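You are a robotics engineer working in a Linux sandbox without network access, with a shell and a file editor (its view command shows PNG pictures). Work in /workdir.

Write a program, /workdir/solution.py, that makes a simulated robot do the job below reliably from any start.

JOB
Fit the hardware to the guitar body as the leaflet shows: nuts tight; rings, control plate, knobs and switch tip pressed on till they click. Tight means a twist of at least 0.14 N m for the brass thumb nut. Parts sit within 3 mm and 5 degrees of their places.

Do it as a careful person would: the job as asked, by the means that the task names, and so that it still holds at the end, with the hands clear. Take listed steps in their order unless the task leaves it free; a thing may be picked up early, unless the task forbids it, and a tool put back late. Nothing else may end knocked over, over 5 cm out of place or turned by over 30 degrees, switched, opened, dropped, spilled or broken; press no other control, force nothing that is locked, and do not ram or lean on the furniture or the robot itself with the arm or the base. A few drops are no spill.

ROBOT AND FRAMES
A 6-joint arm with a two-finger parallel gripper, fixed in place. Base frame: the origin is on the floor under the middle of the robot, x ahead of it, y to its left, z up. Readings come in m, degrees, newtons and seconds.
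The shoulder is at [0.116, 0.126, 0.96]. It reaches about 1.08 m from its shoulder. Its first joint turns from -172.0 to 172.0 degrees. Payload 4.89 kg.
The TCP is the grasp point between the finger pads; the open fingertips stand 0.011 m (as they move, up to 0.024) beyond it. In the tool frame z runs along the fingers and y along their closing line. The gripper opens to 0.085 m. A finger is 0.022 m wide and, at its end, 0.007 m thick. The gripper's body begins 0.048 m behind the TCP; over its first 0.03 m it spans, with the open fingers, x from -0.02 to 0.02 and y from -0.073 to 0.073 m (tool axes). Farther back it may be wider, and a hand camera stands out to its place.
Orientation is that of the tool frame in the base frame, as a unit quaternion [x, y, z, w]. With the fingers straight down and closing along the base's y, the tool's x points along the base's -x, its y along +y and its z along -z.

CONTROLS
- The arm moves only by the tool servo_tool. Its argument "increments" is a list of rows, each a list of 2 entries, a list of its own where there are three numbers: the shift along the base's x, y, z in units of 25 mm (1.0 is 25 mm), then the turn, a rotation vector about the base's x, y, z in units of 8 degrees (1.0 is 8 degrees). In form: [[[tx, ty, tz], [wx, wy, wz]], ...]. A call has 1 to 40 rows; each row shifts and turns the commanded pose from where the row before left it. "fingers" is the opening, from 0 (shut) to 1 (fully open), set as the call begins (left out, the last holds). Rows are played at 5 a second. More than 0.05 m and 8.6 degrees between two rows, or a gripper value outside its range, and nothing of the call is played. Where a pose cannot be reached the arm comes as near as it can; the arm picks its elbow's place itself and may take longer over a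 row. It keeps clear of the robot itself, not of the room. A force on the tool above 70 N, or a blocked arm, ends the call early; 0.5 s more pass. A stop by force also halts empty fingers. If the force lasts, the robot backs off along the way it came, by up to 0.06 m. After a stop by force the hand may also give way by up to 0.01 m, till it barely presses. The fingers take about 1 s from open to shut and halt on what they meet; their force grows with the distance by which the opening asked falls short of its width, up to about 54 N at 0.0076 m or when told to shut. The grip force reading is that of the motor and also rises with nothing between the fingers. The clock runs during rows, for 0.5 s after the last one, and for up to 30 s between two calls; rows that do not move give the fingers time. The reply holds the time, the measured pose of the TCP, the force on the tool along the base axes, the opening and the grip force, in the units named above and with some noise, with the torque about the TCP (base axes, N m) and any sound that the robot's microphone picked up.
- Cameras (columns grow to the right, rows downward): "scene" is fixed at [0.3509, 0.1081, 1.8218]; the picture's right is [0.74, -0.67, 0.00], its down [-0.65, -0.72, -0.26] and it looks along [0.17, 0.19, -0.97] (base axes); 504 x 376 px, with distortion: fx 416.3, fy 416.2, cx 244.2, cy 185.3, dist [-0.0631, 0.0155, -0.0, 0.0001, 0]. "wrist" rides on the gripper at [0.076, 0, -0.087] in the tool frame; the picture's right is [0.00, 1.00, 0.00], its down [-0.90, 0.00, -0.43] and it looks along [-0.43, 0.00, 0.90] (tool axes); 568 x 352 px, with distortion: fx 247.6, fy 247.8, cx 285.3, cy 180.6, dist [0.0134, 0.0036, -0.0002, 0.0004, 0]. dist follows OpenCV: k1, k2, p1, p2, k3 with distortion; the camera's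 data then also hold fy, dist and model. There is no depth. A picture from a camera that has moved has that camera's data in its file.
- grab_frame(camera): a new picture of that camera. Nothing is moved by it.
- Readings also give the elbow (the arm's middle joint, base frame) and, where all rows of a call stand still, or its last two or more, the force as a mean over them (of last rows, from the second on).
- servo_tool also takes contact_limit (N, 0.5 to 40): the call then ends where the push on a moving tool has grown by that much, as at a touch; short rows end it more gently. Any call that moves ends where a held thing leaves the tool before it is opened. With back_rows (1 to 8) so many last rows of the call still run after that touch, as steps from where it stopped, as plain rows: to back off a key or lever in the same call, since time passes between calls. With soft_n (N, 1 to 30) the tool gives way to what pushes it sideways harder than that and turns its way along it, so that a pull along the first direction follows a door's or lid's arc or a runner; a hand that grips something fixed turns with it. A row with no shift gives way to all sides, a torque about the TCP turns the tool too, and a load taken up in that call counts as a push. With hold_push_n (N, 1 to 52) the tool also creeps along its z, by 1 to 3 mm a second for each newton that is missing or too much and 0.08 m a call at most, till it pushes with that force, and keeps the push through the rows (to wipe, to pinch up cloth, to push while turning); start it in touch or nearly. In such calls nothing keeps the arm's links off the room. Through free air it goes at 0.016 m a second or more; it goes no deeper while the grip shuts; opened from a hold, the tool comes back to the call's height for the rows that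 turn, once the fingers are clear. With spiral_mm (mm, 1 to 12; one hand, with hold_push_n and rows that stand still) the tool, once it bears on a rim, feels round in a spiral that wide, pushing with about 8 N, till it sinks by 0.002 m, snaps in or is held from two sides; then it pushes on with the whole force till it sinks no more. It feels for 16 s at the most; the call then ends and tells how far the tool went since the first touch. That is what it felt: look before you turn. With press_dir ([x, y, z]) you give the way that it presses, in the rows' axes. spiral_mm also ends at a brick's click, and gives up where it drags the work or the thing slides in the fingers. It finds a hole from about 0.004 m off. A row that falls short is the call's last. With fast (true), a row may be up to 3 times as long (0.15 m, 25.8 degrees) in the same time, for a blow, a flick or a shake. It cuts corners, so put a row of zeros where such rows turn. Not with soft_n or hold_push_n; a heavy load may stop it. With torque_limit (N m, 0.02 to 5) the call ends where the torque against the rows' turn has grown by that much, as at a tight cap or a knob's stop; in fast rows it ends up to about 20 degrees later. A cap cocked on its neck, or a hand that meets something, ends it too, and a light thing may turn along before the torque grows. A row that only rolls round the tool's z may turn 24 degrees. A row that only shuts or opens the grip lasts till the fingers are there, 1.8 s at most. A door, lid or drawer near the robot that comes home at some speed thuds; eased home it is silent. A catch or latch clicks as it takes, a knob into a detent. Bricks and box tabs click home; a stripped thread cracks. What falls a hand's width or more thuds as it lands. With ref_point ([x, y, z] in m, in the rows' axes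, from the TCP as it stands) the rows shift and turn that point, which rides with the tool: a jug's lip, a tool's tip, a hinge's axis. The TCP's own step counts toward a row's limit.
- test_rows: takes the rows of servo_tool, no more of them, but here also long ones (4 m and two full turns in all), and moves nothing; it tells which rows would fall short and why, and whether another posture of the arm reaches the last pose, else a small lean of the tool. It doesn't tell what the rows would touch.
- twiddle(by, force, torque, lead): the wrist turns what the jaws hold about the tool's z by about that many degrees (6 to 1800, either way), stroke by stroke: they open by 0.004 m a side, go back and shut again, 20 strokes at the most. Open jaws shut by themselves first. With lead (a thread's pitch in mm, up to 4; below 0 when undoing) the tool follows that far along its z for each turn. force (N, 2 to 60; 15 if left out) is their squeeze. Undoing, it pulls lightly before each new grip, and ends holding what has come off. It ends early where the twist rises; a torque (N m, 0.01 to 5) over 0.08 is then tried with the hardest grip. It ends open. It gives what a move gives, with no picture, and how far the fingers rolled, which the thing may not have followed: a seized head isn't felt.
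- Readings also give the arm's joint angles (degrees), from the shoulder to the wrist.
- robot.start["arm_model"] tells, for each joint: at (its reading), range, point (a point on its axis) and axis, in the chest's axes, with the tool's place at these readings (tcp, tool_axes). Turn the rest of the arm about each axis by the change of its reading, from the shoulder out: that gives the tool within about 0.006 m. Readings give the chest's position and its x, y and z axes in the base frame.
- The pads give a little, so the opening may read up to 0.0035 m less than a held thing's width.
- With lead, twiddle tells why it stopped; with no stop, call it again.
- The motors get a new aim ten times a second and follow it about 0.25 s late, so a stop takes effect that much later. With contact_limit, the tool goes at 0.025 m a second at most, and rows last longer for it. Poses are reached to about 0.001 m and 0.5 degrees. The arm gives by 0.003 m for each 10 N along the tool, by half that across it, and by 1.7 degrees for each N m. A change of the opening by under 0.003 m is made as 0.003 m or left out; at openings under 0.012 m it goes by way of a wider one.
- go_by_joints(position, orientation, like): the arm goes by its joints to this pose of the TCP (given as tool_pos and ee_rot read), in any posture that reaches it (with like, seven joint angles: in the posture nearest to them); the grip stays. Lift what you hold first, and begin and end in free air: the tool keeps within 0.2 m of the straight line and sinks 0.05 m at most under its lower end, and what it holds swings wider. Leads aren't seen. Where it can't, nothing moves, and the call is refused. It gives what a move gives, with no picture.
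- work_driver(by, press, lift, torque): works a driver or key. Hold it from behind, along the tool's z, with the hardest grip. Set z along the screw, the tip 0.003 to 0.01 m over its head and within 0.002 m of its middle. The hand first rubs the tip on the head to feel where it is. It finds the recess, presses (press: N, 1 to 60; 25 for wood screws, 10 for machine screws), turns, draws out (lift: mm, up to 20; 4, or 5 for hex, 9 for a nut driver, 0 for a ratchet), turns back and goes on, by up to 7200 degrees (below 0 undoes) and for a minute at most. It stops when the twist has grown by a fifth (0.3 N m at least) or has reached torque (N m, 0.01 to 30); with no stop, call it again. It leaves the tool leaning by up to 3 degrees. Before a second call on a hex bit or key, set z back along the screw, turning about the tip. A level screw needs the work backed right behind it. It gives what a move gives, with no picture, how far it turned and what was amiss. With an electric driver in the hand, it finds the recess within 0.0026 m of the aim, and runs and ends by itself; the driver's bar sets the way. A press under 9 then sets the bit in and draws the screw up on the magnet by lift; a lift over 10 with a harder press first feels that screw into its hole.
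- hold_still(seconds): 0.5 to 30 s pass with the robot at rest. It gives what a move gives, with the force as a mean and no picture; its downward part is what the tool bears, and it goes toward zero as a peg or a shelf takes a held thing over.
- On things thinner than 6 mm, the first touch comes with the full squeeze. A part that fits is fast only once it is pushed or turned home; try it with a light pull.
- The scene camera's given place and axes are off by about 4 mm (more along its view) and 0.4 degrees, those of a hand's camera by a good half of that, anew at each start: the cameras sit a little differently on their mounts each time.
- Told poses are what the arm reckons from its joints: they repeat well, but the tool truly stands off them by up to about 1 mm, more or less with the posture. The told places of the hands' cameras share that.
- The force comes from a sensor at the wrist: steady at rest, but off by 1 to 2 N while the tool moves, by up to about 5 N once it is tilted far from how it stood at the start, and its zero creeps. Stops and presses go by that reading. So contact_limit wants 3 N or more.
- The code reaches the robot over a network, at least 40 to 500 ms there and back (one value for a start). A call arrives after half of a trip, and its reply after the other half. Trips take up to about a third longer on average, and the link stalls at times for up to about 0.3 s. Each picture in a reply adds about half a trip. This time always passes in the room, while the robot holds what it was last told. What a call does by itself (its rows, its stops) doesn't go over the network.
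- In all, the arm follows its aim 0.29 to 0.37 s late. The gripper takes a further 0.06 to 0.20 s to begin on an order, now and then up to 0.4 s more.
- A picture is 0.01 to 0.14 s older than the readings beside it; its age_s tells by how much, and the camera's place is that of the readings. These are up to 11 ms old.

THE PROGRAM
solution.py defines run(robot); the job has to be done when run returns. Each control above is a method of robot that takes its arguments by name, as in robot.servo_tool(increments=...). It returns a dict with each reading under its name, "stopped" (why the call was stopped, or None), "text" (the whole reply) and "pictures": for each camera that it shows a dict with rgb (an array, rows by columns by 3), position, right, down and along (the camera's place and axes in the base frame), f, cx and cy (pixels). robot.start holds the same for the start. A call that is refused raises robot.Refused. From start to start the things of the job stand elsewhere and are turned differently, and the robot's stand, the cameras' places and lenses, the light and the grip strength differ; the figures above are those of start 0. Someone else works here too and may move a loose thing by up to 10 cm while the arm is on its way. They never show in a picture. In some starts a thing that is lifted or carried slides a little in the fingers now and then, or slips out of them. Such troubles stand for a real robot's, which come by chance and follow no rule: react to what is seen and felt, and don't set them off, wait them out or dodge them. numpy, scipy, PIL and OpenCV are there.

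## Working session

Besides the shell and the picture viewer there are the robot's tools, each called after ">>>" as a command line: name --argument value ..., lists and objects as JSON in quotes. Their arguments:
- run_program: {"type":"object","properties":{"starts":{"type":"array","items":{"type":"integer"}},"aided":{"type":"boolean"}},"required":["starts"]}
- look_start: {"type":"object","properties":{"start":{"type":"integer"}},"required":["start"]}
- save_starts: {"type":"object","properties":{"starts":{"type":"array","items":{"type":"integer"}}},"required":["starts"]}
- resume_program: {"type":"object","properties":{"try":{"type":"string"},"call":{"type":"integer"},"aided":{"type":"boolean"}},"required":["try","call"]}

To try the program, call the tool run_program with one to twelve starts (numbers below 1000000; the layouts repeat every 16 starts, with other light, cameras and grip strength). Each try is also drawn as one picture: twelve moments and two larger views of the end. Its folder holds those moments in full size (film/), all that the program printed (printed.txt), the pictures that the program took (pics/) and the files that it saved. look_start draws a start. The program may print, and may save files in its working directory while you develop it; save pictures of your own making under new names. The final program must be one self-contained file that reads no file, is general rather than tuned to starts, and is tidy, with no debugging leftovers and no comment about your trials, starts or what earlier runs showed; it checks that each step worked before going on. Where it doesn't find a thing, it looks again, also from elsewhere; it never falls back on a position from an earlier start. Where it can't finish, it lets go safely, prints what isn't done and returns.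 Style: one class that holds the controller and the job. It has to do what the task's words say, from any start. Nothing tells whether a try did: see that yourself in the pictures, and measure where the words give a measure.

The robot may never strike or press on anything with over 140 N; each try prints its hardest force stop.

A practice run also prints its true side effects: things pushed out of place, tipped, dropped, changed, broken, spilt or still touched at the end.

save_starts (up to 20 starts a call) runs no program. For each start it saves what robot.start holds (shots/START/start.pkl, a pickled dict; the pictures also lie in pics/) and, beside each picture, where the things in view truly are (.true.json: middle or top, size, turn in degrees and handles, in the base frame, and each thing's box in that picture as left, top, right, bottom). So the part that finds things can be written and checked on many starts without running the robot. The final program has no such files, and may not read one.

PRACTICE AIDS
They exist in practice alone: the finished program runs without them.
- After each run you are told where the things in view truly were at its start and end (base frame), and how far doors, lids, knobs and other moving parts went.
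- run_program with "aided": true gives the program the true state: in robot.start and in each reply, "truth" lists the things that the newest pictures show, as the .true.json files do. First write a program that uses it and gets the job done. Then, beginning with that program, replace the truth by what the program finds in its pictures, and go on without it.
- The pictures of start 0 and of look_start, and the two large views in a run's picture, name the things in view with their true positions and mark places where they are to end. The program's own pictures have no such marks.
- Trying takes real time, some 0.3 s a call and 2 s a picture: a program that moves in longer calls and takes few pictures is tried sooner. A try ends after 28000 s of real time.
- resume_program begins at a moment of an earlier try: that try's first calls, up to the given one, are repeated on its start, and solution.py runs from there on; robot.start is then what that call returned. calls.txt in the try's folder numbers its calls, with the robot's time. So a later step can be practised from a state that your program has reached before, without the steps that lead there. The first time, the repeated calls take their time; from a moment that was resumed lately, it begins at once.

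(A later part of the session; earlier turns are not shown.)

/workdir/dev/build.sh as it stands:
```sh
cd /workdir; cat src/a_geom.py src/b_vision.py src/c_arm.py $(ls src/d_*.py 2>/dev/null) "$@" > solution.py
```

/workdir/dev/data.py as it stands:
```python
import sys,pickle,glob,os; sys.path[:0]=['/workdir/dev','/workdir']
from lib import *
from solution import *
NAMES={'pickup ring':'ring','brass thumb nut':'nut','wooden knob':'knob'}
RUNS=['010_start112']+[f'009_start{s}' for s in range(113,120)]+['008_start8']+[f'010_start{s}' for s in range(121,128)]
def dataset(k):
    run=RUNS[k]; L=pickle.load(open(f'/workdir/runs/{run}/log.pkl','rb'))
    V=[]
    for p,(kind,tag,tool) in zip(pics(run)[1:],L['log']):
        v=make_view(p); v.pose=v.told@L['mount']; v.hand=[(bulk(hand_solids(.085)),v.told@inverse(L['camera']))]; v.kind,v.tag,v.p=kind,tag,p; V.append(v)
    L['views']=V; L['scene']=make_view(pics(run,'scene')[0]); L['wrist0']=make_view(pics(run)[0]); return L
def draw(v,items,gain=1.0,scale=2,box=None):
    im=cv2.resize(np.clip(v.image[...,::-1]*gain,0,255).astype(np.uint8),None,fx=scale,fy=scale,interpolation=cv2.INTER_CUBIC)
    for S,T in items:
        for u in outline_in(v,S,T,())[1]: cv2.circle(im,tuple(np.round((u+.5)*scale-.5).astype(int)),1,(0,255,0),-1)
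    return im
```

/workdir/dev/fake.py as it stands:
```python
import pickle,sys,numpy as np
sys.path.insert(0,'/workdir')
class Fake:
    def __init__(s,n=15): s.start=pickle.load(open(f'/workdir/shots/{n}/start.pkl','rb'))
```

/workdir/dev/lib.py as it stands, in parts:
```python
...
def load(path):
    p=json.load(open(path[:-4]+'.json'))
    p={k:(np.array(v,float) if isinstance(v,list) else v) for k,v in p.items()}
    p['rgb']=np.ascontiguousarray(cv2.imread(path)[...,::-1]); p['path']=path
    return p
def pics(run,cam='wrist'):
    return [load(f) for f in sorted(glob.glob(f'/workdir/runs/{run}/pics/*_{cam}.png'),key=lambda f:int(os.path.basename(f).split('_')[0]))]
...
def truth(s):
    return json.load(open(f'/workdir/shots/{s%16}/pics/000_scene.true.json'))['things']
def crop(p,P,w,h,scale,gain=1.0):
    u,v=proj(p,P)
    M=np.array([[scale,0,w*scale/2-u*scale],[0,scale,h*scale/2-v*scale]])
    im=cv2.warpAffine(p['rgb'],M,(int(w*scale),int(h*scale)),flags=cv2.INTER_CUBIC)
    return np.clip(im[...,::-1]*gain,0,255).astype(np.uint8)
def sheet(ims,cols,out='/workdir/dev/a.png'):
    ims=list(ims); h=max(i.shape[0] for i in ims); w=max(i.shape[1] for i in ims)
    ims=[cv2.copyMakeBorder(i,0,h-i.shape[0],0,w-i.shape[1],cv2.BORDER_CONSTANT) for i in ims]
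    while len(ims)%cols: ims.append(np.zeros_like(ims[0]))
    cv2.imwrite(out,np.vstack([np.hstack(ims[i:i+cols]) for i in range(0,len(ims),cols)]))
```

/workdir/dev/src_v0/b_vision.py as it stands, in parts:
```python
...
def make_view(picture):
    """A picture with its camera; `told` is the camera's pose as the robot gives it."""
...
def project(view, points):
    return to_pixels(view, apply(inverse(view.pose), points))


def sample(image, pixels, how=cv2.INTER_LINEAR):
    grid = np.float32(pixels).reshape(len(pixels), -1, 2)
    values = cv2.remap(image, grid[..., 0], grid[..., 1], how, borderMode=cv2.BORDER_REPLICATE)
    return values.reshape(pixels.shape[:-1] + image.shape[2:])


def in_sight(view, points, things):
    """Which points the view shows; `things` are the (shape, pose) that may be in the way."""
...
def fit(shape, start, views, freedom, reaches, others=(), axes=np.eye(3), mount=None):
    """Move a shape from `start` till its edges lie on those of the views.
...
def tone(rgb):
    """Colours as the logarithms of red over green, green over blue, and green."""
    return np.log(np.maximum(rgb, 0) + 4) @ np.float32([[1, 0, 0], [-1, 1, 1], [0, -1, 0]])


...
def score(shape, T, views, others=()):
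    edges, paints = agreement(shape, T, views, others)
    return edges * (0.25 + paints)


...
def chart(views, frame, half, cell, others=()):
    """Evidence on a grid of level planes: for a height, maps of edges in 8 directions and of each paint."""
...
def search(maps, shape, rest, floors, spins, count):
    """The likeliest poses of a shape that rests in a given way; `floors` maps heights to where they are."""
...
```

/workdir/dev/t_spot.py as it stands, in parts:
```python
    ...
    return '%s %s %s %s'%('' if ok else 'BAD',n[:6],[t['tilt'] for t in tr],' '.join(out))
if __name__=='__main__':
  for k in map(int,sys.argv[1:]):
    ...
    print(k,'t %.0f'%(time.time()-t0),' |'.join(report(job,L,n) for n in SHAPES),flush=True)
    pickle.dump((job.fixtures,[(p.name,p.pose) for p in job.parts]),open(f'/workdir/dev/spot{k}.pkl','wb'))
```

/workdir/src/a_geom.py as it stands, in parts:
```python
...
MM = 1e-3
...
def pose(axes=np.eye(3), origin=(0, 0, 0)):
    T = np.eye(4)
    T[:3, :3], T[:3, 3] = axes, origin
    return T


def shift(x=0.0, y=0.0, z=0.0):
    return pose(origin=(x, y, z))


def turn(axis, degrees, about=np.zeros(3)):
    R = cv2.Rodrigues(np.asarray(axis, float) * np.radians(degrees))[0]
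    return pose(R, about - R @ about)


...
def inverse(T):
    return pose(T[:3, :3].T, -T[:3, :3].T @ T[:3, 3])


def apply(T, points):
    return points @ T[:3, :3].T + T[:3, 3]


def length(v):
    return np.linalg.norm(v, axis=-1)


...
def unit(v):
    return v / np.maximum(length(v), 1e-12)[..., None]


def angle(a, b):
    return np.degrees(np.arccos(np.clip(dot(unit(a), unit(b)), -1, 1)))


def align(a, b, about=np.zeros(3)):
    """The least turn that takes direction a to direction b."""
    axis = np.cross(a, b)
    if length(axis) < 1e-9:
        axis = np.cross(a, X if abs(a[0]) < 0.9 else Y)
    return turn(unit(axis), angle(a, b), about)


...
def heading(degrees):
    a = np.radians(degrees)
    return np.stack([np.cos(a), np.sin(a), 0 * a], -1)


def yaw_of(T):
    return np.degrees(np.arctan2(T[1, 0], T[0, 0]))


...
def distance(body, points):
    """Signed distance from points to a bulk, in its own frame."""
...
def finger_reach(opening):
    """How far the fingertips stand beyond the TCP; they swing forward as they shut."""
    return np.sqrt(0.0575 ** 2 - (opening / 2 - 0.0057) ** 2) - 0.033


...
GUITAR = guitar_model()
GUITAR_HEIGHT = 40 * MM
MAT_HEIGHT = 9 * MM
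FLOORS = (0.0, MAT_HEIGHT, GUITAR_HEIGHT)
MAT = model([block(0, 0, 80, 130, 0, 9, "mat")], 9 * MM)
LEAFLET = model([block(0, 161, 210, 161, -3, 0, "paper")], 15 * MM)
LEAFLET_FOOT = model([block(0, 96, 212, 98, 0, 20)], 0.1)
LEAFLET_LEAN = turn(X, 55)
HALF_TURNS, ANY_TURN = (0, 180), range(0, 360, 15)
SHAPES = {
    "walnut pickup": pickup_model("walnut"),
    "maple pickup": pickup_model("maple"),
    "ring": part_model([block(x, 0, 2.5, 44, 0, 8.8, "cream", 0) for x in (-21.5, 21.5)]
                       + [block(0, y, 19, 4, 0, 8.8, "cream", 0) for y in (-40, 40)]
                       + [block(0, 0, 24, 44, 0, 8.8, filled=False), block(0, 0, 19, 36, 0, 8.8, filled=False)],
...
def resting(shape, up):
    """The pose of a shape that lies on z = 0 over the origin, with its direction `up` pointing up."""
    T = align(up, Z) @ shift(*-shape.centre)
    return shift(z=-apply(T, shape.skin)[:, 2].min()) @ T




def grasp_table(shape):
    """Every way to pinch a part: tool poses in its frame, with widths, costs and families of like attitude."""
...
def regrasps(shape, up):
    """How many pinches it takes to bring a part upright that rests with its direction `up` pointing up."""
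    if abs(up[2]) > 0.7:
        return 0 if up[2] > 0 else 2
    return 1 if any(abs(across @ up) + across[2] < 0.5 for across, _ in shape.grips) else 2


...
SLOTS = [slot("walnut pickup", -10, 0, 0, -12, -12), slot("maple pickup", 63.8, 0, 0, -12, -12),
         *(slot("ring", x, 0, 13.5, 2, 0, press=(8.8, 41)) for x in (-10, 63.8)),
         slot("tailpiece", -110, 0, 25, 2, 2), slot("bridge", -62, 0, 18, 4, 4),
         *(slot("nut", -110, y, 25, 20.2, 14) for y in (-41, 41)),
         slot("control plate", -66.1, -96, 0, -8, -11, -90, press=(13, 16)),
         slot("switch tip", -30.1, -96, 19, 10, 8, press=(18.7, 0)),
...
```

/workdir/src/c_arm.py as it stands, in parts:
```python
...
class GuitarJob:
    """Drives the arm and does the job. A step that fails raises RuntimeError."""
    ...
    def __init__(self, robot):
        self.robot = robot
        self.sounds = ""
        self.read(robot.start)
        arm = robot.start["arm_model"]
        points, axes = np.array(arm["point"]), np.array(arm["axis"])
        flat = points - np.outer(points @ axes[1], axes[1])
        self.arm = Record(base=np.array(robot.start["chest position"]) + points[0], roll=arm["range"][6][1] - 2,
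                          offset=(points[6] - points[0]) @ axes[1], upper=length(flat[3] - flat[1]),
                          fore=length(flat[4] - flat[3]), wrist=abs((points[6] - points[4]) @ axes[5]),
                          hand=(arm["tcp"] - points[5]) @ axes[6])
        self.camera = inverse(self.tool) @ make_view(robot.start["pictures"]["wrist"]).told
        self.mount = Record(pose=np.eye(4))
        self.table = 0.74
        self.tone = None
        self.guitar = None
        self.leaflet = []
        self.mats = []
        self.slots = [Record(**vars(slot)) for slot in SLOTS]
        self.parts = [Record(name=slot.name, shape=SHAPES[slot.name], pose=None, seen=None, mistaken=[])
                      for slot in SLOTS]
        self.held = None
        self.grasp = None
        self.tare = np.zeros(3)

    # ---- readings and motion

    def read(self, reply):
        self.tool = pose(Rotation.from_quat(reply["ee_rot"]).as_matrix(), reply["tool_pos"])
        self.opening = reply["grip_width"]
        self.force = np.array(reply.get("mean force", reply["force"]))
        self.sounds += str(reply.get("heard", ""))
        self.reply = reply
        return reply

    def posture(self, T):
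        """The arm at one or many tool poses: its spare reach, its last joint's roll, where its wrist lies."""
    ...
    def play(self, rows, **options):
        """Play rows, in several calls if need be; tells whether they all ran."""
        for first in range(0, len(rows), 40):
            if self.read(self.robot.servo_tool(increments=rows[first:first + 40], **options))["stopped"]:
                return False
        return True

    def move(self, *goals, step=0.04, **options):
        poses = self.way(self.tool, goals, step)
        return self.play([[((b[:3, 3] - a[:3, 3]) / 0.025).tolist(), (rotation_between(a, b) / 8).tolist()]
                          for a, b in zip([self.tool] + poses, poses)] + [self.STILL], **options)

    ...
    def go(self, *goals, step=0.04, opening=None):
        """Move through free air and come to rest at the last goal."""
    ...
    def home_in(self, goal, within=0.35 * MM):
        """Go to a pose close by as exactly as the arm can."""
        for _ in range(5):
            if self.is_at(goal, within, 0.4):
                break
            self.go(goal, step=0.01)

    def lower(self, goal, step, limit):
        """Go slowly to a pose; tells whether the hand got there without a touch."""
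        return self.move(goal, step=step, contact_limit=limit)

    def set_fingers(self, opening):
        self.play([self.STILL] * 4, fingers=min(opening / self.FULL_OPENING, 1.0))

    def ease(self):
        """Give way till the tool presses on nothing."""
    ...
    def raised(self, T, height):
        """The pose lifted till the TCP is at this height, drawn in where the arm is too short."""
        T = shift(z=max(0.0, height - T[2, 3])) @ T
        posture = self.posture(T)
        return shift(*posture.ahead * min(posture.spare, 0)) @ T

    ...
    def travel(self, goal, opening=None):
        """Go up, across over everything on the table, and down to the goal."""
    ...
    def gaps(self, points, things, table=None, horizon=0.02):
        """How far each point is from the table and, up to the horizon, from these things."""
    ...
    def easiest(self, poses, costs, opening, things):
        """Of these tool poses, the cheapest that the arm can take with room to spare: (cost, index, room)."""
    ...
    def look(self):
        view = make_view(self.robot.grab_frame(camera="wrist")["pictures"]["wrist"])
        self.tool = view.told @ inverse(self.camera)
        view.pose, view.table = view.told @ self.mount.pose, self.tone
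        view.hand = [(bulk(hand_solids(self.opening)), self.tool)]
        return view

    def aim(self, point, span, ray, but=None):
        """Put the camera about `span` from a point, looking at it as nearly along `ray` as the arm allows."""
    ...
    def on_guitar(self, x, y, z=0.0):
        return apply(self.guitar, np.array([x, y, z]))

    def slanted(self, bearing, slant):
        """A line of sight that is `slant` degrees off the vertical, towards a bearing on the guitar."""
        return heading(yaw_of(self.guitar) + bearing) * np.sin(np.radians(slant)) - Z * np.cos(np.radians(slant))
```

```bash
cd /workdir; cat > src/d_find.py <<'E'

    # ---- finding the guitar, the leaflet and the mats

    def spot_guitar(self, view, middle, half, cell):
        """The likeliest (score, pose) of the guitar in one view, within a square of the table."""
        maps = chart([view], shift(*middle[:2], self.table + GUITAR_HEIGHT), (half, half), cell)
        if view.table is None:
            points = apply(maps.frame, maps.points[::2, ::2].reshape(-1, 3))
            tones = tone(sample(view.image, project(view, points[in_sight(view, points, [])])))
            wood = tones[tones[:, 1] > np.median(tones[:, 1])]
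            view.table = np.median(wood[wood[:, 2] > np.median(wood[:, 2])], 0)
        others = [(self.held.shape, self.tool @ inverse(self.grasp))] if self.held else []
        trials = [fit(GUITAR, T, [view], (10, 10, 0.1, 0.01, 0.01, 5), (5, 4, 3, 2, 1.5), others)
                  for T in search(maps, GUITAR, np.eye(4), {0.0: 1.0}, range(0, 360, 4), 3)]
        return max([(score(GUITAR, T, [view], others), T) for T in trials] + [(0.0, None)], key=lambda trial: trial[0])

    def overlook(self, point):
        """A picture of the table around a point, from high above."""
        return self.aim(np.r_[point[:2], self.table + 0.06], 0.38, -Z)

    def find_guitar(self):
        """Find the guitar in the scene, or else by sweeping the table with the hand's camera."""
        self.go(self.raised(self.tool, self.table + 0.3))
        _, guess = self.spot_guitar(make_view(self.robot.start["pictures"]["scene"]), 0.6 * X, 0.7, 6 * MM)
        for point in ([] if guess is None else [guess[:3, 3]]) + list(0.65 * heading(np.array([0, 35, -35, 70, -70]))):
            for _ in range(2):
                value, guess = self.spot_guitar(self.overlook(point), point, 0.4, 4 * MM)
                if value > 0.3:
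                    self.guitar = guess
                    self.stand_leaflet(guess @ shift(0, 0.16, -GUITAR_HEIGHT) @ LEAFLET_LEAN)
                    return
                if value < 0.12:
                    break
                point = guess[:3, 3]
        raise RuntimeError("the guitar body was not found")

    def calibrate(self):
        """Fit the guitar and the camera's true place on the hand together, from all round."""
        views = [self.aim(self.on_guitar(x, y), span, self.slanted(bearing, slant)) for x, y, span, bearing, slant in (
            (-0.02, -0.01, 0.27, 90, 18), (-0.085, -0.03, 0.18, -40, 18), (-0.04, -0.03, 0.19, 30, 42),
            (0.02, -0.01, 0.19, 140, 38), (-0.04, -0.03, 0.18, 220, 18))]
        self.guitar = fit(GUITAR, self.guitar, views, (10, 10, 8, 0.3, 0.3, 3), (8, 6, 4, 3, 2, 1.5, 1.2, 1.2),
                          mount=self.mount)
        self.table = self.guitar[2, 3] - GUITAR_HEIGHT
        grid = np.array(list(product(np.arange(-0.5, 0.5, 0.01), np.arange(-0.18, 0.17, 0.01), [-GUITAR_HEIGHT])))
        bare = (GUITAR.outline(grid) > 0.02) & ((abs(abs(grid[:, 0]) - MAT_OFFSET) > 0.11) | (abs(grid[:, 1]) > 0.16))
        points = apply(self.guitar, grid[bare])
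        self.tone = np.median(np.vstack([
            tone(sample(view.image, project(view, points)))[in_sight(view, points, [(GUITAR, self.guitar)])]
            for view in views]), 0)
        for view in views:
            view.table = self.tone
        if score(GUITAR, self.guitar, views) < 0.45:
            raise RuntimeError("the guitar body does not fit its pictures")
        return views

    def stand_leaflet(self, T):
        self.leaflet = [(LEAFLET, T), (LEAFLET_FOOT, T @ inverse(LEAFLET_LEAN))]

    def find_fixture(self, shape, rest, views, x, y, cell):
        """Find a mat or the leaflet near its usual place beside the guitar."""
        things = [(GUITAR, self.guitar)]
        maps = chart(views, self.guitar @ shift(x, y, -GUITAR_HEIGHT), (0.33, 0.33), cell, things)
        near = np.float32(length(maps.points) < 0.15)
        trials = [fit(shape, T, views, (5, 5, 0.1, 0.03, 0.03, 2), (4, 3, 2, 1.5), things)
                  for T in search(maps, shape, rest, {0.0: near}, range(-44, 45, 2), 3)]
        if not trials:
            raise RuntimeError("the leaflet or a mat was not found")
        return max(trials, key=lambda T: score(shape, T, views, things))

    def survey(self):
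        """Map the table: the guitar, the leaflet, the two mats and every part that shows."""
        self.find_guitar()
        views = self.calibrate()
        sides = {x: [self.aim(self.on_guitar(x, y, -0.03), 0.25, -Z) for y in (-0.12, 0, 0.12)]
                 for x in (-MAT_OFFSET, MAT_OFFSET)}
        self.stand_leaflet(self.find_fixture(LEAFLET, LEAFLET_LEAN, sum(sides.values(), views), 0, 0.2, 6 * MM))
        self.mats = [(MAT, self.find_fixture(MAT, np.eye(4), sides[x], x, 0, 3 * MM)) for x in sides]
        for x, parts in zip(sides, (self.parts[4:], self.parts[:4])):
            self.spot(parts, sides[x], self.on_guitar(1.1 * x, 0.03), (0.2, 0.27))

    # ---- finding the parts

    def settle(self, shape, guess, views, propped=True):
        """The best (score, pose) of a part near a guess: level on what is under it, or propped on an edge."""
        centre = apply(guess, shape.centre)
        things = [(other, T) for other, T in self.things()
                  if distance(other, apply(inverse(T), centre[None]))[0] < shape.radius + 0.04]
        axes = np.vstack([guess[:3, :3].T, -guess[:3, :3].T])
        level = align(axes[np.argmax(axes[:, 2])], Z, centre) @ guess
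        if shape.is_round and abs(guess[2, 2]) < 0.7:
            level = align(guess[:3, 2], guess[:3, 2] * [1, 1, 0], centre) @ guess
        lowest = apply(level, shape.skin)[:, 2].min() - self.table
        starts = [(shift(z=height - lowest) @ level, (4, 4, 0.15, 0.05, 0.05, 6), 0.0)
                  for height in FLOORS if abs(height - lowest) < 0.015]
        if propped:
            floor = 0 if lowest < 0.03 else GUITAR_HEIGHT
            for side in heading(np.arange(4) * 90 + np.degrees(np.arctan2(*axes[np.argmin(abs(axes[:, 2]))][1::-1]))):
                slope = np.degrees(np.arctan2(MAT_HEIGHT, 0.8 * np.ptp(apply(level, shape.skin) @ side)))
                T = turn(np.cross(side, Z), min(slope, 25), centre) @ level
                T[2, 3] += self.table + floor - apply(T, shape.skin)[:, 2].min()
                if self.gaps(apply(T, shape.skin), things, -1.0).min() < 5 * MM:
                    starts.append((T, (4, 4, 2, 10, 10, 6), 0.04))
        best = (0.0, guess)
        for start, freedom, doubt in starts:
            T = fit(shape, start, views, freedom, (4, 3, 2, 1.5, 1.2), things)
            points = apply(T, shape.skin)
            amiss = abs(self.gaps(points, things).min())
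            if doubt:
                amiss = max(amiss, self.gaps(points, things, -1.0).min())
            value = score(shape, T, views, things) - doubt - 60 * max(amiss - 1.5 * MM, 0)
            best = max(best, (value, T), key=lambda trial: trial[0])
        return best

    def candidates(self, shape, maps, views, count):
        """The (score, pose) of places on a chart where a part may lie, the best first."""
        grid, floors, found = apply(maps.frame, maps.points[::2, ::2]), {}, []
        for height in FLOORS:
            above, under = (self.gaps(grid + (height + z) * Z, self.things()) for z in (7 * MM, 0))
            floors[height] = cv2.resize(np.float32((above > 2 * MM) & (under < 7 * MM)), maps.points.shape[1::-1])
        for up, doubt in zip(shape.rests, (0.0, 0.02, 0.1, 0.1)):
            if sum(value > 0.6 - doubt for value, _ in found) >= count:
                break
            spins = np.arange(0, 180 if up[2] and len(shape.spins) == 2 else 360, min(15, 0.17 / shape.radius))
            spins = [0] if shape.is_round and up[2] else spins
            trials = [self.settle(shape, T, views, propped=False)
                      for T in search(maps, shape, resting(shape, up), floors, spins, 2 + count)]
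            for _, T in sorted(trials, key=lambda trial: -trial[0])[:1 + count]:
                value, T = self.settle(shape, T, views)
                found.append((value - doubt, T))
        return sorted(found, key=lambda trial: -trial[0])

    def spot(self, parts, views, middle, half, cell=1.5 * MM, least=0.2):
        """Look for these parts in the views, within a rectangle of the table that is square to the guitar."""
        frame = pose(self.guitar[:3, :3], [*middle[:2], self.table])
        maps = chart(views, frame, half, cell, self.leaflet[:1] + [(GUITAR, self.guitar)])
        for name, shape in SHAPES.items():
            wanted = [part for part in parts if part.name == name]
            for value, T in self.candidates(shape, maps, views, len(wanted)) if wanted else ():
                centre = apply(T, shape.centre)
                if wanted and value > least and self.gaps(centre[None], self.things())[0] > 2 * MM and (
                        value > 0.45 or all(length(centre - place) > 0.012 for place in wanted[0].mistaken)):
                    part = wanted.pop(0)
                    part.pose, part.seen = T, centre

    def hunt(self, part, round_number):
        """Look for a missing part: around where it was last seen, then all over the table."""
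        places = [self.on_guitar(x, y) for x in (-0.36, -0.14, 0.14, 0.36) for y in (-0.1, 0.1)]
        if part.seen is not None:
            places = [part.seen] + sorted(places, key=lambda place: length(place - part.seen))
        for place in places:
            point = np.r_[place[:2], self.table + 0.03]
            point -= self.guitar[:3, 1] * max(0.0, apply(inverse(self.guitar), point)[1] - 0.14)
            views = [self.aim(point, 0.24, self.slanted(bearing + 60 * round_number, 20)) for bearing in (30, 150)]
            self.spot([part], views, place, (0.17, 0.17), least=0.25)
            if part.pose is not None:
                return

    def locate(self, part):
        """Find a loose part exactly, from close by."""
        shape = part.shape
        for round_number in range(5):
            if part.pose is None:
                self.hunt(part, round_number)
            if part.pose is None:
                continue
            guess, centre = part.pose, apply(part.pose, shape.centre)
            rays = [self.slanted(60 + 45 * round_number, 15), self.slanted(130 + 45 * round_number, 40)]
            if shape.is_round and abs(guess[2, 2]) < 0.7:
                rays = [unit(guess[:3, 2] * side - Z) for side in (-1, 1)] + [-Z]
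            views = [self.aim(centre, 0.165, ray, but=part) for ray in rays]
            part.pose = None
            self.spot([part], views, centre, (shape.radius + 0.03,) * 2, MM, 0.28)
            if part.pose is not None and length(part.seen - centre) < 0.03:
                return views
            if part.pose is None and round_number:
                part.mistaken.append(centre)
        raise RuntimeError(f"the {part.name} was not found")
E
sed -i 's/^MAT_HEIGHT = 9 \* MM/MAT_HEIGHT = 9 * MM\nMAT_OFFSET = 0.31/' src/a_geom.py
bash dev/build.sh; cat > dev/t_guitar.py <<'E'
from data import *
from fake import Fake
import time
job=GuitarJob(Fake())
def one(p,tr,tag):
    t0=time.time(); v=make_view(p); s,T=job.spot_guitar(v,.6*X,.7,.006)
    b=[t for t in tr if t['name']=='guitar body']
    print(tag,'%.2f'%s,np.round(v.table,2),None if T is None else (np.round(T[:2,3],3),round(yaw_of(T))),[(t['centre'][:2],t['yaw']) for t in b],'%.1f'%(time.time()-t0))
for k in range(16):
    one(load(f'/workdir/shots/{k}/pics/000_scene.png'),truth(k),k)
    one(pics(RUNS[k],'scene')[0],truth(k),RUNS[k])
E
cd dev; python3 t_guitar.py
```

```text
0 0.73 [0.11 0.32 4.97] (array([0.542, 0.333]), -37) [([0.547, 0.335], -37.0)] 0.6
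010_start112 0.26 [0.15 0.35 5.04] (array([0.545, 0.324]), -37) [([0.547, 0.335], -37.0)] 0.6
1 0.81 [0.13 0.31 4.76] (array([0.582, 0.504]), -48) [([0.588, 0.497], -48.0)] 0.6
009_start113 0.54 [0.16 0.31 5.02] (array([0.59 , 0.495]), -48) [([0.588, 0.497], -48.0)] 0.6
2 0.74 [0.2  0.33 4.72] (array([0.565, 0.478]), -42) [([0.565, 0.473], -42.0)] 0.5
009_start114 0.47 [0.28 0.38 4.63] (array([0.57 , 0.473]), -42) [([0.565, 0.473], -42.0)] 0.5
3 0.77 [0.19 0.35 4.98] (array([0.665, 0.501]), -44) [([0.665, 0.501], -45.0)] 0.5
009_start115 0.61 [0.17 0.34 4.72] (array([0.68 , 0.506]), -44) [([0.665, 0.501], -45.0)] 0.6
4 0.79 [0.17 0.27 4.92] (array([0.564, 0.475]), -47) [([0.562, 0.471], -47.0)] 0.6
009_start116 0.48 [0.22 0.38 4.65] (array([0.564, 0.469]), -47) [([0.562, 0.471], -47.0)] 0.6
5 0.51 [0.16 0.34 4.84] (array([0.578, 0.503]), -45) [([0.579, 0.488], -45.0)] 0.6
009_start117 0.81 [0.17 0.27 4.81] (array([0.575, 0.489]), -45) [([0.579, 0.488], -45.0)] 0.5
6 0.88 [0.12 0.24 5.26] (array([0.699, 0.408]), -41) [([0.697, 0.406], -41.0)] 0.5
009_start118 0.75 [0.18 0.33 4.75] (array([0.695, 0.407]), -41) [([0.697, 0.406], -41.0)] 0.5
7 0.70 [0.22 0.3  4.61] (array([0.551, 0.386]), -45) [([0.541, 0.381], -45.0)] 0.5
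009_start119 0.67 [0.11 0.22 4.84] (array([0.552, 0.381]), -45) [([0.541, 0.381], -45.0)] 0.5
8 0.64 [0.14 0.31 4.9 ] (array([0.723, 0.489]), -45) [([0.721, 0.488], -45.0)] 0.5
008_start8 0.64 [0.14 0.31 4.9 ] (array([0.723, 0.489]), -45) [([0.721, 0.488], -45.0)] 0.5
9 0.62 [0.19 0.35 5.  ] (array([0.617, 0.535]), -45) [([0.615, 0.523], -45.0)] 0.5
010_start121 0.36 [0.16 0.31 4.75] (array([0.615, 0.526]), -45) [([0.615, 0.523], -45.0)] 0.5
10 0.82 [0.19 0.36 4.78] (array([0.685, 0.458]), -46) [([0.685, 0.452], -45.0)] 0.5
010_start122 0.79 [0.22 0.36 4.84] (array([0.697, 0.442]), -45) [([0.685, 0.452], -45.0)] 0.5
11 0.85 [0.19 0.4  4.86] (array([0.683, 0.456]), -45) [([0.685, 0.452], -45.0)] 0.5
010_start123 0.38 [0.17 0.35 5.12] (array([0.686, 0.457]), -45) [([0.685, 0.452], -45.0)] 0.5
12 0.49 [0.19 0.36 4.91] (array([0.576, 0.366]), -48) [([0.578, 0.361], -48.0)] 0.5
010_start124 0.36 [0.21 0.37 4.72] (array([0.583, 0.371]), -48) [([0.578, 0.361], -48.0)] 0.5
13 0.13 [0.18 0.34 4.97] (array([0.767, 0.344]), 35) [([0.63, 0.397], -45.0)] 0.5
010_start125 0.66 [0.19 0.36 4.78] (array([0.629, 0.398]), -46) [([0.63, 0.397], -45.0)] 0.6
14 0.81 [0.18 0.33 4.87] (array([0.626, 0.458]), -45) [([0.615, 0.452], -45.0)] 0.5
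010_start126 0.75 [-0.39  0.01  4.94] (array([0.618, 0.46 ]), -45) [([0.615, 0.452], -45.0)] 0.5
15 0.84 [0.15 0.27 4.99] (array([0.586, 0.441]), -45) [([0.589, 0.441], -45.0)] 0.5
010_start127 0.72 [0.17 0.34 4.96] (array([0.574, 0.441]), -45) [([0.589, 0.441], -45.0)] 0.6
```

```bash
cd /workdir; cat > src/d_grasp.py <<'E'

    # ---- planning a grasp

    def plan(self, part, targets, costs, sunk=0.0):
        """The cheapest way to take a part and bring it to one of the target poses, or None.

        All targets have the same side up, and lie `sunk` below the surface around them.
        """
        shape, others = part.shape, self.things(but=part)
        if part.name not in self.grasps:
            self.grasps[part.name] = grasp_table(shape)
        grasps = self.grasps[part.name]

        def burden(T, depth):
            up, slopes = T[2, :3], T[2, :3] @ grasps.poses[:, :3, :3]
            clear = (grasps.poses[:, :3, 3] @ up + finger_reach(grasps.widths) * slopes[:, 2] - 0.012 * abs(slopes[:, 0])
                     - (grasps.widths / 2 + 8 * MM) * abs(slopes[:, 1]) - (shape.skin @ up).min() - depth)
            tilt = angle(slopes, -Z)
            return np.where((tilt < 82) & (clear > 0.7 * MM), 0.3 * tilt, np.inf), 3 * MM / np.maximum(clear, MM)

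        start = part.pose
        if shape.is_round:
            start = start @ turn(Z, np.degrees(np.arctan2(start[2, 1], start[2, 0])))
        starts = np.array([start @ turn(Z, spin) for spin in (shape.spins if shape.is_round else (0,))])
        skews = np.array([0] if shape.is_round else [0, -8, 8, -16, 16])
        taking, putting = np.array([burden(T, 0.0) for T in starts]).min(0), burden(targets[0], sunk)
        own = grasps.costs + taking[1] + putting[1]
        bounds, best = own + taking[0] + putting[0] + costs.min(), Record(cost=np.inf)
        while bounds.min() < best.cost - 1:
            k = np.argmin(bounds)
            G, width = grasps.poses[k], grasps.widths[k]
            leans = np.array([turn(X, skew, (finger_reach(width) - 4 * MM) * Z) for skew in skews])
            takes = (starts[:, None] @ G @ leans).reshape(-1, 4, 4)
            for spare, risk in ((12 * MM, 0), (6 * MM, 6)):
                take, first, room = self.easiest(takes, np.tile(1.5 * abs(skews), len(starts)) + risk,
                                                 width + spare, others + [(shape, part.pose)])
                if first is not None:
                    break
            if first is not None:
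                put, second, room = self.easiest(targets @ G, costs, width + 6 * MM, others)
                if own[k] + take + put < best.cost:
                    best = Record(cost=own[k] + take + put, grasp=G, width=width, opening=width + spare,
                                  start=starts[first // len(skews)], take=takes[first], target=targets[second])
            near = length(grasps.poses[:, :3, 3] - G[:3, 3]) < (-room + 0.1 * MM if room <= 0 else 0.02)
            bounds[near & (grasps.families == grasps.families[k])] = np.inf
        return best if best.cost < np.inf else None

    def free_places(self, part, rest):
        """Poses with their costs in which a part can be set down in the clear, for a better grasp."""
        cell, radius = 4 * MM, length(apply(rest, part.shape.skin)[:, :2]).max() + 4 * MM
        x, y = np.meshgrid(np.arange(-0.44, 0.44, cell), np.arange(-0.17, 0.14, cell))
        things, poses, costs = self.things(but=part), [], []
        for height in FLOORS:
            local = np.stack([x, y, 0 * x + height - GUITAR_HEIGHT], -1)
            points = apply(self.guitar, local)
            clear = self.gaps(points + 5 * MM * Z, things) > 4 * MM
            firm = clear & (self.gaps(points, things) < MM)
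            firm &= distance(GUITAR.cavities, local.reshape(-1, 3)).reshape(x.shape) > cell
            firm, clear = (cv2.distanceTransform(np.pad(np.uint8(mask), 1), cv2.DIST_L2, 5)[1:-1, 1:-1] * cell
                           for mask in (firm, clear))
            points = points[(firm > radius) & (clear > radius + 0.016)]
            reach = length(points[:, :2] - self.arm.base[:2])
            cost = (20 * length(points - part.pose[:3, 3]) + 300 * np.maximum(abs(reach - 0.65) - 0.15, 0)
                    + 5 * (height == GUITAR_HEIGHT))
            for _ in range(10 if height == GUITAR_HEIGHT else 3):
                if np.isfinite(cost).any():
                    k = np.argmin(cost)
                    poses += [shift(*points[k]) @ turn(Z, spin) @ rest for spin in ANY_TURN]
                    costs += [cost[k]] * len(ANY_TURN)
                    cost[length(points - points[k]) < 0.04] = np.inf
        return np.array(poses), np.array(costs)

    def plan_regrasp(self, part):
        """A way to set a part down nearer and more upright than it lies, or None."""
        shape = part.shape
        ups = (Z, X) if shape.is_round else (Z, Y, -Y, X, -X)
        for steps in range(regrasps(shape, part.pose[2, :3]) + 1):
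            plans = []
            for up in (up for up in ups if regrasps(shape, up) == steps):
                targets, costs = self.free_places(part, resting(shape, up))
                plans.append(self.plan(part, targets, costs) if len(targets) else None)
            if any(plans):
                return min(filter(None, plans), key=lambda plan: plan.cost)
        return None

    # ---- taking and setting down

    def pick(self, part, plan, views):
        """Take a part as planned, after a last look at it."""
        shape, take = part.shape, plan.take
        self.travel(self.raised(take, take[2, 3] + 0.035), plan.opening)
        view, others = self.look(), self.things(but=part)
        T = fit(shape, part.pose, [view], (1.5, 1.5, 0.1, 0.05, 0.05, 2), (3, 2, 1.5, 1.2), others)
        if score(shape, T, [view], others) < 0.45 * score(shape, part.pose, views, others):
            raise RuntimeError(f"the {part.name} is no longer where it was")
        offset = apply(T, shape.centre) - apply(part.pose, shape.centre)
        take = (shift(*offset) if shape.is_round else T @ inverse(part.pose)) @ take
        part.pose = T
        if not self.lower(shift(z=2 * MM) @ take, 5 * MM, 8):
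            raise RuntimeError(f"the fingers met something beside the {part.name}")
        self.home_in(take, 0.5 * MM)
        self.set_fingers(0.0)
        if not -4 * MM < self.opening - plan.width < 2 * MM:
            raise RuntimeError(f"the fingers did not close on the {part.name}")
        self.held, self.grasp, self.width = part, plan.grasp, self.opening
        self.go(self.raised(self.tool, self.tool[2, 3] + 0.02), step=8 * MM)

    def look_at_load(self):
        """Take a picture and correct how the held part sits in the fingers; returns the view."""
        if self.opening < self.width - 3 * MM:
            raise RuntimeError(f"the {self.held.name} has slipped out")
        view, shape, axes = self.look(), self.held.shape, self.tool[:3, :3]
        start, pads = self.tool @ inverse(self.grasp), apply(self.tool, (finger_reach(self.width) - 4 * MM) * Z)
        down = unit(-Z + axes[:, 1] * axes[2, 1])
        best = (0.0, start)
        for slide, swing in ((0, 0), (3, 0), (6, 0), (0, -8), (0, 8), (0, -18), (0, 18)):
            guess = shift(*down * slide * MM) @ turn(axes[:, 1], swing, pads) @ start
            T = fit(shape, guess, [view], (1.2, 0.7, 0.7, 0.3, 2, 0.3), (4, 3, 2, 1.5, 1.2), axes=axes)
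            value = score(shape, T, [view]) * (0.85 if slide or swing else 1.0)
            best = max(best, (value, T), key=lambda trial: trial[0])
        self.grasp = inverse(best[1]) @ self.tool
        return view

    def tool_for(self, target):
        """The tool pose that brings the held part to a target; a round part may keep any spin."""
        return target @ self.grasp

    def release(self):
        """Let go of the held part where it is, and lift the hand clear."""
        part, self.held = self.held, None
        part.pose = self.tool @ inverse(self.grasp)
        part.seen = apply(part.pose, part.shape.centre)
        self.set_fingers(self.width + 6 * MM)
        self.go(self.raised(self.tool, self.tool[2, 3] + 0.035), step=0.01)

    def set_down(self, target):
        """Put the held part down on a free place."""
        self.travel(shift(z=0.02) @ self.tool_for(target))
        self.look_at_load()
        self.go(shift(z=6 * MM) @ self.tool_for(target), step=0.01)
        self.tare = self.force
        self.lower(shift(z=-4 * MM) @ self.tool_for(target), MM, 3)
        self.ease()
        self.release()
E
cat > src/d_job.py <<'E'

    # ---- fitting the parts

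    def shift_guitar(self, T):
        """Take the guitar, with what is fitted to it, to lie at T."""
        for slot in self.slots:
            if slot.part:
                slot.part.pose = T @ inverse(self.guitar) @ slot.part.pose
        self.guitar = T

    def place_of(self, slot, height):
        """The pose of a part at a height over its place; the controls follow the plate as it was fitted."""
        T = self.guitar @ shift(z=height) @ slot.pose
        plate = self.slots[PLATE]
        if plate.done and slot.name in ("switch tip", "knob"):
            point = apply(plate.part.pose @ inverse(self.guitar @ shift(z=plate.seat) @ plate.pose), T[:3, 3])
            T[:2, 3] = point[:2]
        return T

    def sight_guitar(self, view):
        """Correct the guitar's place, and that of the plate on it, from a view near by."""
        load = [(self.held.shape, self.tool @ inverse(self.grasp))] if self.held else []
        others = load + [thing for thing in self.things() if thing[0] is not GUITAR]
        T = fit(GUITAR, self.guitar, [view], (2, 2, 0.1, 0.02, 0.02, 0.7), (4, 3, 2, 1.5, 1.2), others)
        if score(GUITAR, T, [view], others) < 0.25:
            point = self.guitar[:3, 3]
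            value, T = self.spot_guitar(self.overlook(point), point, 0.35, 4 * MM)
            if value < 0.2:
                raise RuntimeError("the guitar body is no longer in sight")
            self.shift_guitar(T)
            return False
        self.shift_guitar(T)
        if self.slots[PLATE].done:
            plate = self.slots[PLATE].part
            plate.pose = fit(plate.shape, plate.pose, [view], (0.7, 0.7, 0.1, 0.02, 0.02, 0.5), (2, 1.5, 1.2),
                             load + self.things(but=plate))
        return True

    def insert(self, slot, spin):
        """Bring the held part over its place, line it up and lower it in."""
        def tool_at(height):
            return self.tool_for(self.place_of(slot, height) @ spin)

        for _ in range(3):
            self.travel(tool_at(0.036))
            if self.sight_guitar(self.look_at_load()):
                break
        self.go(tool_at(slot.entry + 5 * MM), step=0.015)
        if not self.sight_guitar(self.look_at_load()):
            raise RuntimeError("the guitar body has moved")
        if self.easiest(tool_at(slot.rest + 3 * MM)[None], 0, self.width + 4 * MM, self.things())[1] is None:
            raise RuntimeError(f"the {slot.name} has shifted too far in the fingers")
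        self.home_in(tool_at(slot.entry + 2 * MM))
        self.set_fingers(0.0)
        self.tare = self.force
        for spiral in (2, 4, 0):
            self.lower(shift(z=tool_at(slot.rest - 2 * MM)[2, 3] - self.tool[2, 3]) @ self.tool, MM, 6)
            short = self.tool[2, 3] - tool_at(slot.rest)[2, 3]
            if short < 1.3 * MM or not spiral:
                break
            self.play([self.STILL] * 5, hold_push_n=12, spiral_mm=spiral, press_dir=[0, 0, -1])
            self.ease()
        self.ease()
        if short > max(1.3 * MM, 0.5 * (slot.entry - slot.rest)):
            raise RuntimeError(f"the {slot.name} does not go in")
        slot.part = self.held
        self.release()

    def inspect(self, slot, height):
        """Look whether a slot's part lies in its place, at about this height."""
        part, place = slot.part, self.place_of(slot, height)
        centre = apply(place, part.shape.centre)
        views = [self.aim(centre + 6 * MM * Z, 0.165, self.slanted(bearing, 35), but=part) for bearing in (45, 135)]
        self.sight_guitar(views[-1])
        others, place = self.things(but=part), self.place_of(slot, height)
        T = fit(part.shape, place, views, (1.5, 1.5, 2, 2, 2, 2), (4, 3, 2, 1.5, 1.2), others)
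        off = inverse(place) @ T
        if (score(part.shape, T, views, others) < 0.25 or length(off[:2, 3]) > 2.5 * MM or abs(off[2, 3]) > 3 * MM
                or angle(off[:3, 2], Z) > 5):
            return False
        part.pose = shift(*(T[:2, 3] - place[:2, 3])) @ turn(Z, 0 if part.shape.is_round else yaw_of(off), place[:3, 3]) @ place
        return True

    def from_above(self, slot, height, opening):
        """Bring the fingertips, pointing straight down, to 8 mm over a height on a slot's part."""
        part = slot.part
        grip = shift(z=height + finger_reach(opening)) @ turn(Y, 180) @ turn(Z, 90)
        poses = np.array([part.pose @ turn(Z, spin) @ grip for spin in (ANY_TURN if part.shape.is_round else HALF_TURNS)])
        rolls = abs(self.posture(poses).roll - self.posture(self.tool).roll)
        _, k, _ = self.easiest(poses, 0.02 * rolls, opening, self.things(but=part))
        if k is None:
            raise RuntimeError(f"no room for the hand over the {slot.name}")
        self.travel(shift(z=part.shape.high[2] - height + 8 * MM) @ poses[k], opening)
        self.home_in(shift(z=part.shape.high[2] - height + 4 * MM) @ poses[k])
        self.set_fingers(opening)
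        self.tare = self.force
        return poses[k]

    def press(self, slot):
        """Press a part home with the fingertips."""
        touch = self.from_above(slot, *slot.press)
        home = touch[2, 3] + self.place_of(slot, slot.seat)[2, 3] - slot.part.pose[2, 3]
        self.lower(shift(z=home - 2 * MM - self.tool[2, 3]) @ self.tool, 2 * MM, 5)
        for force in (25, 40, 52):
            if "snap" in self.sounds:
                break
            self.play([self.STILL] * 10, hold_push_n=force)
            self.play([self.STILL] * 2)
        depth = self.tool[2, 3] - home
        self.ease()
        self.go(self.raised(self.tool, self.tool[2, 3] + 0.03), step=0.01)
        if "snap" not in self.sounds and depth > 0.5 * MM:
            raise RuntimeError(f"the {slot.name} did not click home")

    def tighten(self, slot):
        """Screw a nut down till it is tight."""
        width = 2 * slot.part.shape.high[0]
        grip = self.from_above(slot, 3.5 * MM, width + 8 * MM)
        if not self.lower(grip, 2 * MM, 6):
            raise RuntimeError("the fingers met something beside the nut")
        self.home_in(grip)
        for _ in range(6):
            reply = self.read(self.robot.twiddle(by=1800, force=15, torque=0.2, lead=1.0))
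            if reply["stopped"]:
                break
        self.set_fingers(width + 8 * MM)
        self.go(self.raised(self.tool, self.tool[2, 3] + 0.03), step=0.01)

    def bring(self, slot):
        """One go at getting a part into its slot; it may only be set down for a better grasp."""
        loose = [p for p in self.parts if p.name == slot.name and all(p is not s.part for s in self.slots)]
        part = min(loose, key=lambda p: np.inf if p.pose is None else length(p.pose[:2, 3] - self.arm.base[:2]))
        views = self.locate(part)
        place = self.place_of(slot, slot.rest)
        targets = np.array([place @ turn(Z, spin) for spin in part.shape.spins])
        plan = self.plan(part, targets, np.zeros(len(targets)), -slot.rest)
        direct = plan is not None
        plan = plan or self.plan_regrasp(part)
        if plan is None:
            raise RuntimeError(f"no way to grasp the {part.name}")
        self.pick(part, plan, views)
        if direct:
            self.sounds = ""
            self.insert(slot, inverse(place) @ plan.target)
        else:
            self.set_down(plan.target)

    def fill(self, slot):
        """One go at a slot, from wherever it has got to."""
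        if not slot.part:
            self.bring(slot)
        if slot.part and not self.inspect(slot, slot.rest):
            slot.part = None
            raise RuntimeError(f"the {slot.name} is not in its place")
        if slot.part:
            if slot.press is not None:
                self.press(slot)
            elif slot.name == "nut":
                self.tighten(slot)
            slot.part.pose = shift(z=slot.seat - slot.rest) @ slot.part.pose
            slot.done = True

    def recover(self):
        """After a step that failed: empty the hand safely and lift it clear."""
        if self.held and self.opening < self.width - 3 * MM:
            self.held.pose, self.held.seen, self.held = None, self.tool[:3, 3], None
        if self.held:
            self.go(self.raised(self.tool, self.tool[2, 3] + 0.02), step=8 * MM)
            self.held.pose = self.tool @ inverse(self.grasp)
            targets, costs = self.free_places(self.held, resting(self.held.shape, Z))
            _, k, _ = self.easiest(targets @ self.grasp, costs, self.width + 6 * MM, self.things())
            self.set_down(targets[k])
        else:
            self.set_fingers(self.opening + 8 * MM)
            self.move(self.raised(self.tool, self.tool[2, 3] + 0.03), step=0.01)

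    def do(self):
        self.survey()
        for slot in self.slots:
            for _ in range(8):
                try:
                    self.fill(slot)
                except RuntimeError as trouble:
                    print(f"{slot.name}: {trouble}")
                    self.recover()
                if slot.done:
                    break
        self.go(self.raised(self.tool, self.table + 0.25))
        print("Not done:", [slot.name for slot in self.slots if not slot.done])


def run(robot):
    GuitarJob(robot).do()
E
python3 - <<'E'
p='/workdir/src/c_arm.py'; s=open(p).read()
s=s.replace('''        self.grasp = None
''','''        self.grasp = None
        self.width = 0.0
        self.grasps = {}
''');open(p,'w').write(s)
p='/workdir/src/a_geom.py'; s=open(p).read()
s+='PLATE = [slot.name for slot in SLOTS].index("control plate")\n'; open(p,'w').write(s)
E
bash dev/build.sh; cat > dev/t_plan.py <<'E'
from data import *
from fake import Fake
import time
def mk(k):
    L=pickle.load(open(f'/workdir/runs/{RUNS[k]}/log.pkl','rb'))
    job=GuitarJob(Fake(k)); job.guitar=L['guitar']; job.table=job.guitar[2,3]-.04
    F,P=pickle.load(open(f'/workdir/dev/spot{k}.pkl','rb'))
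    job.stand_leaflet(F[0][1]); job.mats=[(MAT,T) for _,T in F[2:]]
    P=list(P)
    for p in job.parts:
        i=[n for n,_ in P].index(p.name); p.pose=P.pop(i)[1]
    return job
def desc(job,part,plan):
    G=plan.grasp; put=plan.target@G
    return 'c%.0f w%.0f+%.0f tilt %.0f/%.0f cam %.0f/%.0f'%(plan.cost,plan.width*1e3,(plan.opening-plan.width)*1e3,angle(plan.take[:3,2],-Z),angle(put[:3,2],-Z),angle(plan.take[:3,:3]@-job.camera[:3,3],-Z),angle(put[:3,:3]@-job.camera[:3,3],-Z))+' tip %s'%np.round(apply(G,finger_reach(plan.width)*Z)*1e3).astype(int)
if __name__=='__main__':
  for k in map(int,sys.argv[1:]):
    job=mk(k); print('==',k)
    for slot in job.slots:
        loose=[p for p in job.parts if p.name==slot.name and all(p is not s.part for s in job.slots)]
        part=min(loose,key=lambda p: np.inf if p.pose is None else length(p.pose[:2,3]-job.arm.base[:2]))
        out=''; t0=time.time()
        if part.pose is not None:
          out='r%.2f t%d '%(length(part.pose[:2,3]-job.arm.base[:2]),angle(part.pose[:3,2],Z))
          for _ in range(4):
            place=job.place_of(slot,slot.rest); targets=np.array([place@turn(Z,s) for s in part.shape.spins])
            plan=job.plan(part,targets,np.zeros(len(targets)),-slot.rest)
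            if plan: out+=desc(job,part,plan); break
            plan=job.plan_regrasp(part)
            if not plan: out+='NONE'; break
            out+='STAGE '+desc(job,part,plan)+' at %s up %s | '%(np.round(apply(inverse(job.guitar),plan.target[:3,3])*1e3).astype(int),np.round(plan.target[2,:3]).astype(int)); part.pose=plan.target
        if ' tilt 0/0' not in out or k==0 or time.time()-t0>3: print('  ',slot.name[:6],out,'%.1fs'%(time.time()-t0),flush=True)
        part.pose=job.place_of(slot,slot.seat); slot.part=part; slot.done=True
E
cd dev; timeout 550 python3 t_plan.py 0 4 8
```

```text
== 0
   walnut r0.83 t0 c11 w70+12 tilt 0/0 cam 41/41 tip [ 0  0 13] 0.8s
   maple  r0.62 t0 c11 w70+12 tilt 0/0 cam 41/41 tip [ 0  0 13] 0.8s
   ring r0.66 t0 c10 w48+12 tilt 0/0 cam 41/41 tip [0 0 1] 0.5s
   ring r0.72 t0 c10 w48+12 tilt 0/0 cam 41/41 tip [0 0 1] 0.0s
   tailpi r0.69 t0 c9 w18+12 tilt 0/0 cam 41/41 tip [0 0 2] 1.2s
   bridge r0.71 t0 c9 w14+12 tilt 0/0 cam 41/41 tip [0 0 2] 0.4s
   nut r0.64 t0 c5 w19+12 tilt 0/0 cam 41/41 tip [0 0 3] 0.1s
   nut r0.77 t0 c5 w19+12 tilt 0/0 cam 41/41 tip [0 0 3] 0.1s
   contro r0.58 t0 c8 w30+12 tilt 0/0 cam 41/41 tip [0 0 9] 0.1s
   switch r0.47 t89 c73 w12+6 tilt 55/35 cam 14/76 tip [-6  0  0] 2.2s
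   knob r0.48 t0 c6 w19+12 tilt 0/0 cam 41/41 tip [0 0 2] 0.1s
   knob r0.69 t0 c5 w19+12 tilt 0/0 cam 41/41 tip [0 0 2] 0.1s
== 4
   walnut r0.83 t11 c15 w70+12 tilt 11/0 cam 40/40 tip [ 0  0 13] 0.8s
   bridge r0.78 t16 c11 w14+12 tilt 16/0 cam 34/40 tip [0 0 0] 0.4s
   nut r0.66 t90 c33 w19+12 tilt 10/80 cam 50/40 tip [-7  0  7] 0.5s
   switch r0.60 t90 NONE 3.8s
   knob r0.66 t90 c34 w19+12 tilt 15/75 cam 55/35 tip [-5  0  9] 0.4s
== 8
   walnut r1.04 t10 c76 w70+12 tilt 34/40 cam 75/81 tip [ 0  0 21] 3.5s
   maple  r0.95 t0 c37 w36+12 tilt 15/15 cam 26/26 tip [ 0 -1 16] 1.1s
   bridge r0.77 t89 STAGE c44 w14+6 tilt 10/80 cam 51/39 tip [-4 -1  7] at [-304 -125   13] up [0 1 0] | c72 w14+12 tilt 30/60 cam 11/101 tip [ 0 23 10] 2.8s
   nut r0.95 t0 c22 w19+12 tilt 25/25 cam 16/16 tip [9 0 7] 0.3s
   switch r0.71 t89 c37 w12+12 tilt 10/80 cam 51/39 tip [-3  0  8] 0.2s
   knob r0.91 t0 c12 w19+12 tilt 5/5 cam 46/46 tip [8 0 3] 0.1s
```

```bash
cd /workdir/dev; cat > t_tip.py <<'E'
from t_plan import *
ims=[]
for k,n in [(0,'switch tip'),(4,'switch tip'),(5,'bridge'),(11,'tailpiece'),(10,'nut'),(9,'nut'),(2,'walnut pickup'),(12,'walnut pickup')]:
    L=dataset(k); V=[v for v in L['views'] if v.kind=='part' and NAMES.get(v.tag['name'],v.tag['name'])==n]
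    if n=='nut': V=V[:2] if k==9 else V[2:]
    for v in V[:2]:
        ims.append(crop(v.p,v.tag['centre'],200,150,2))
sheet(ims,4)
E
python3 t_tip.py
```

```text
(no output)
```

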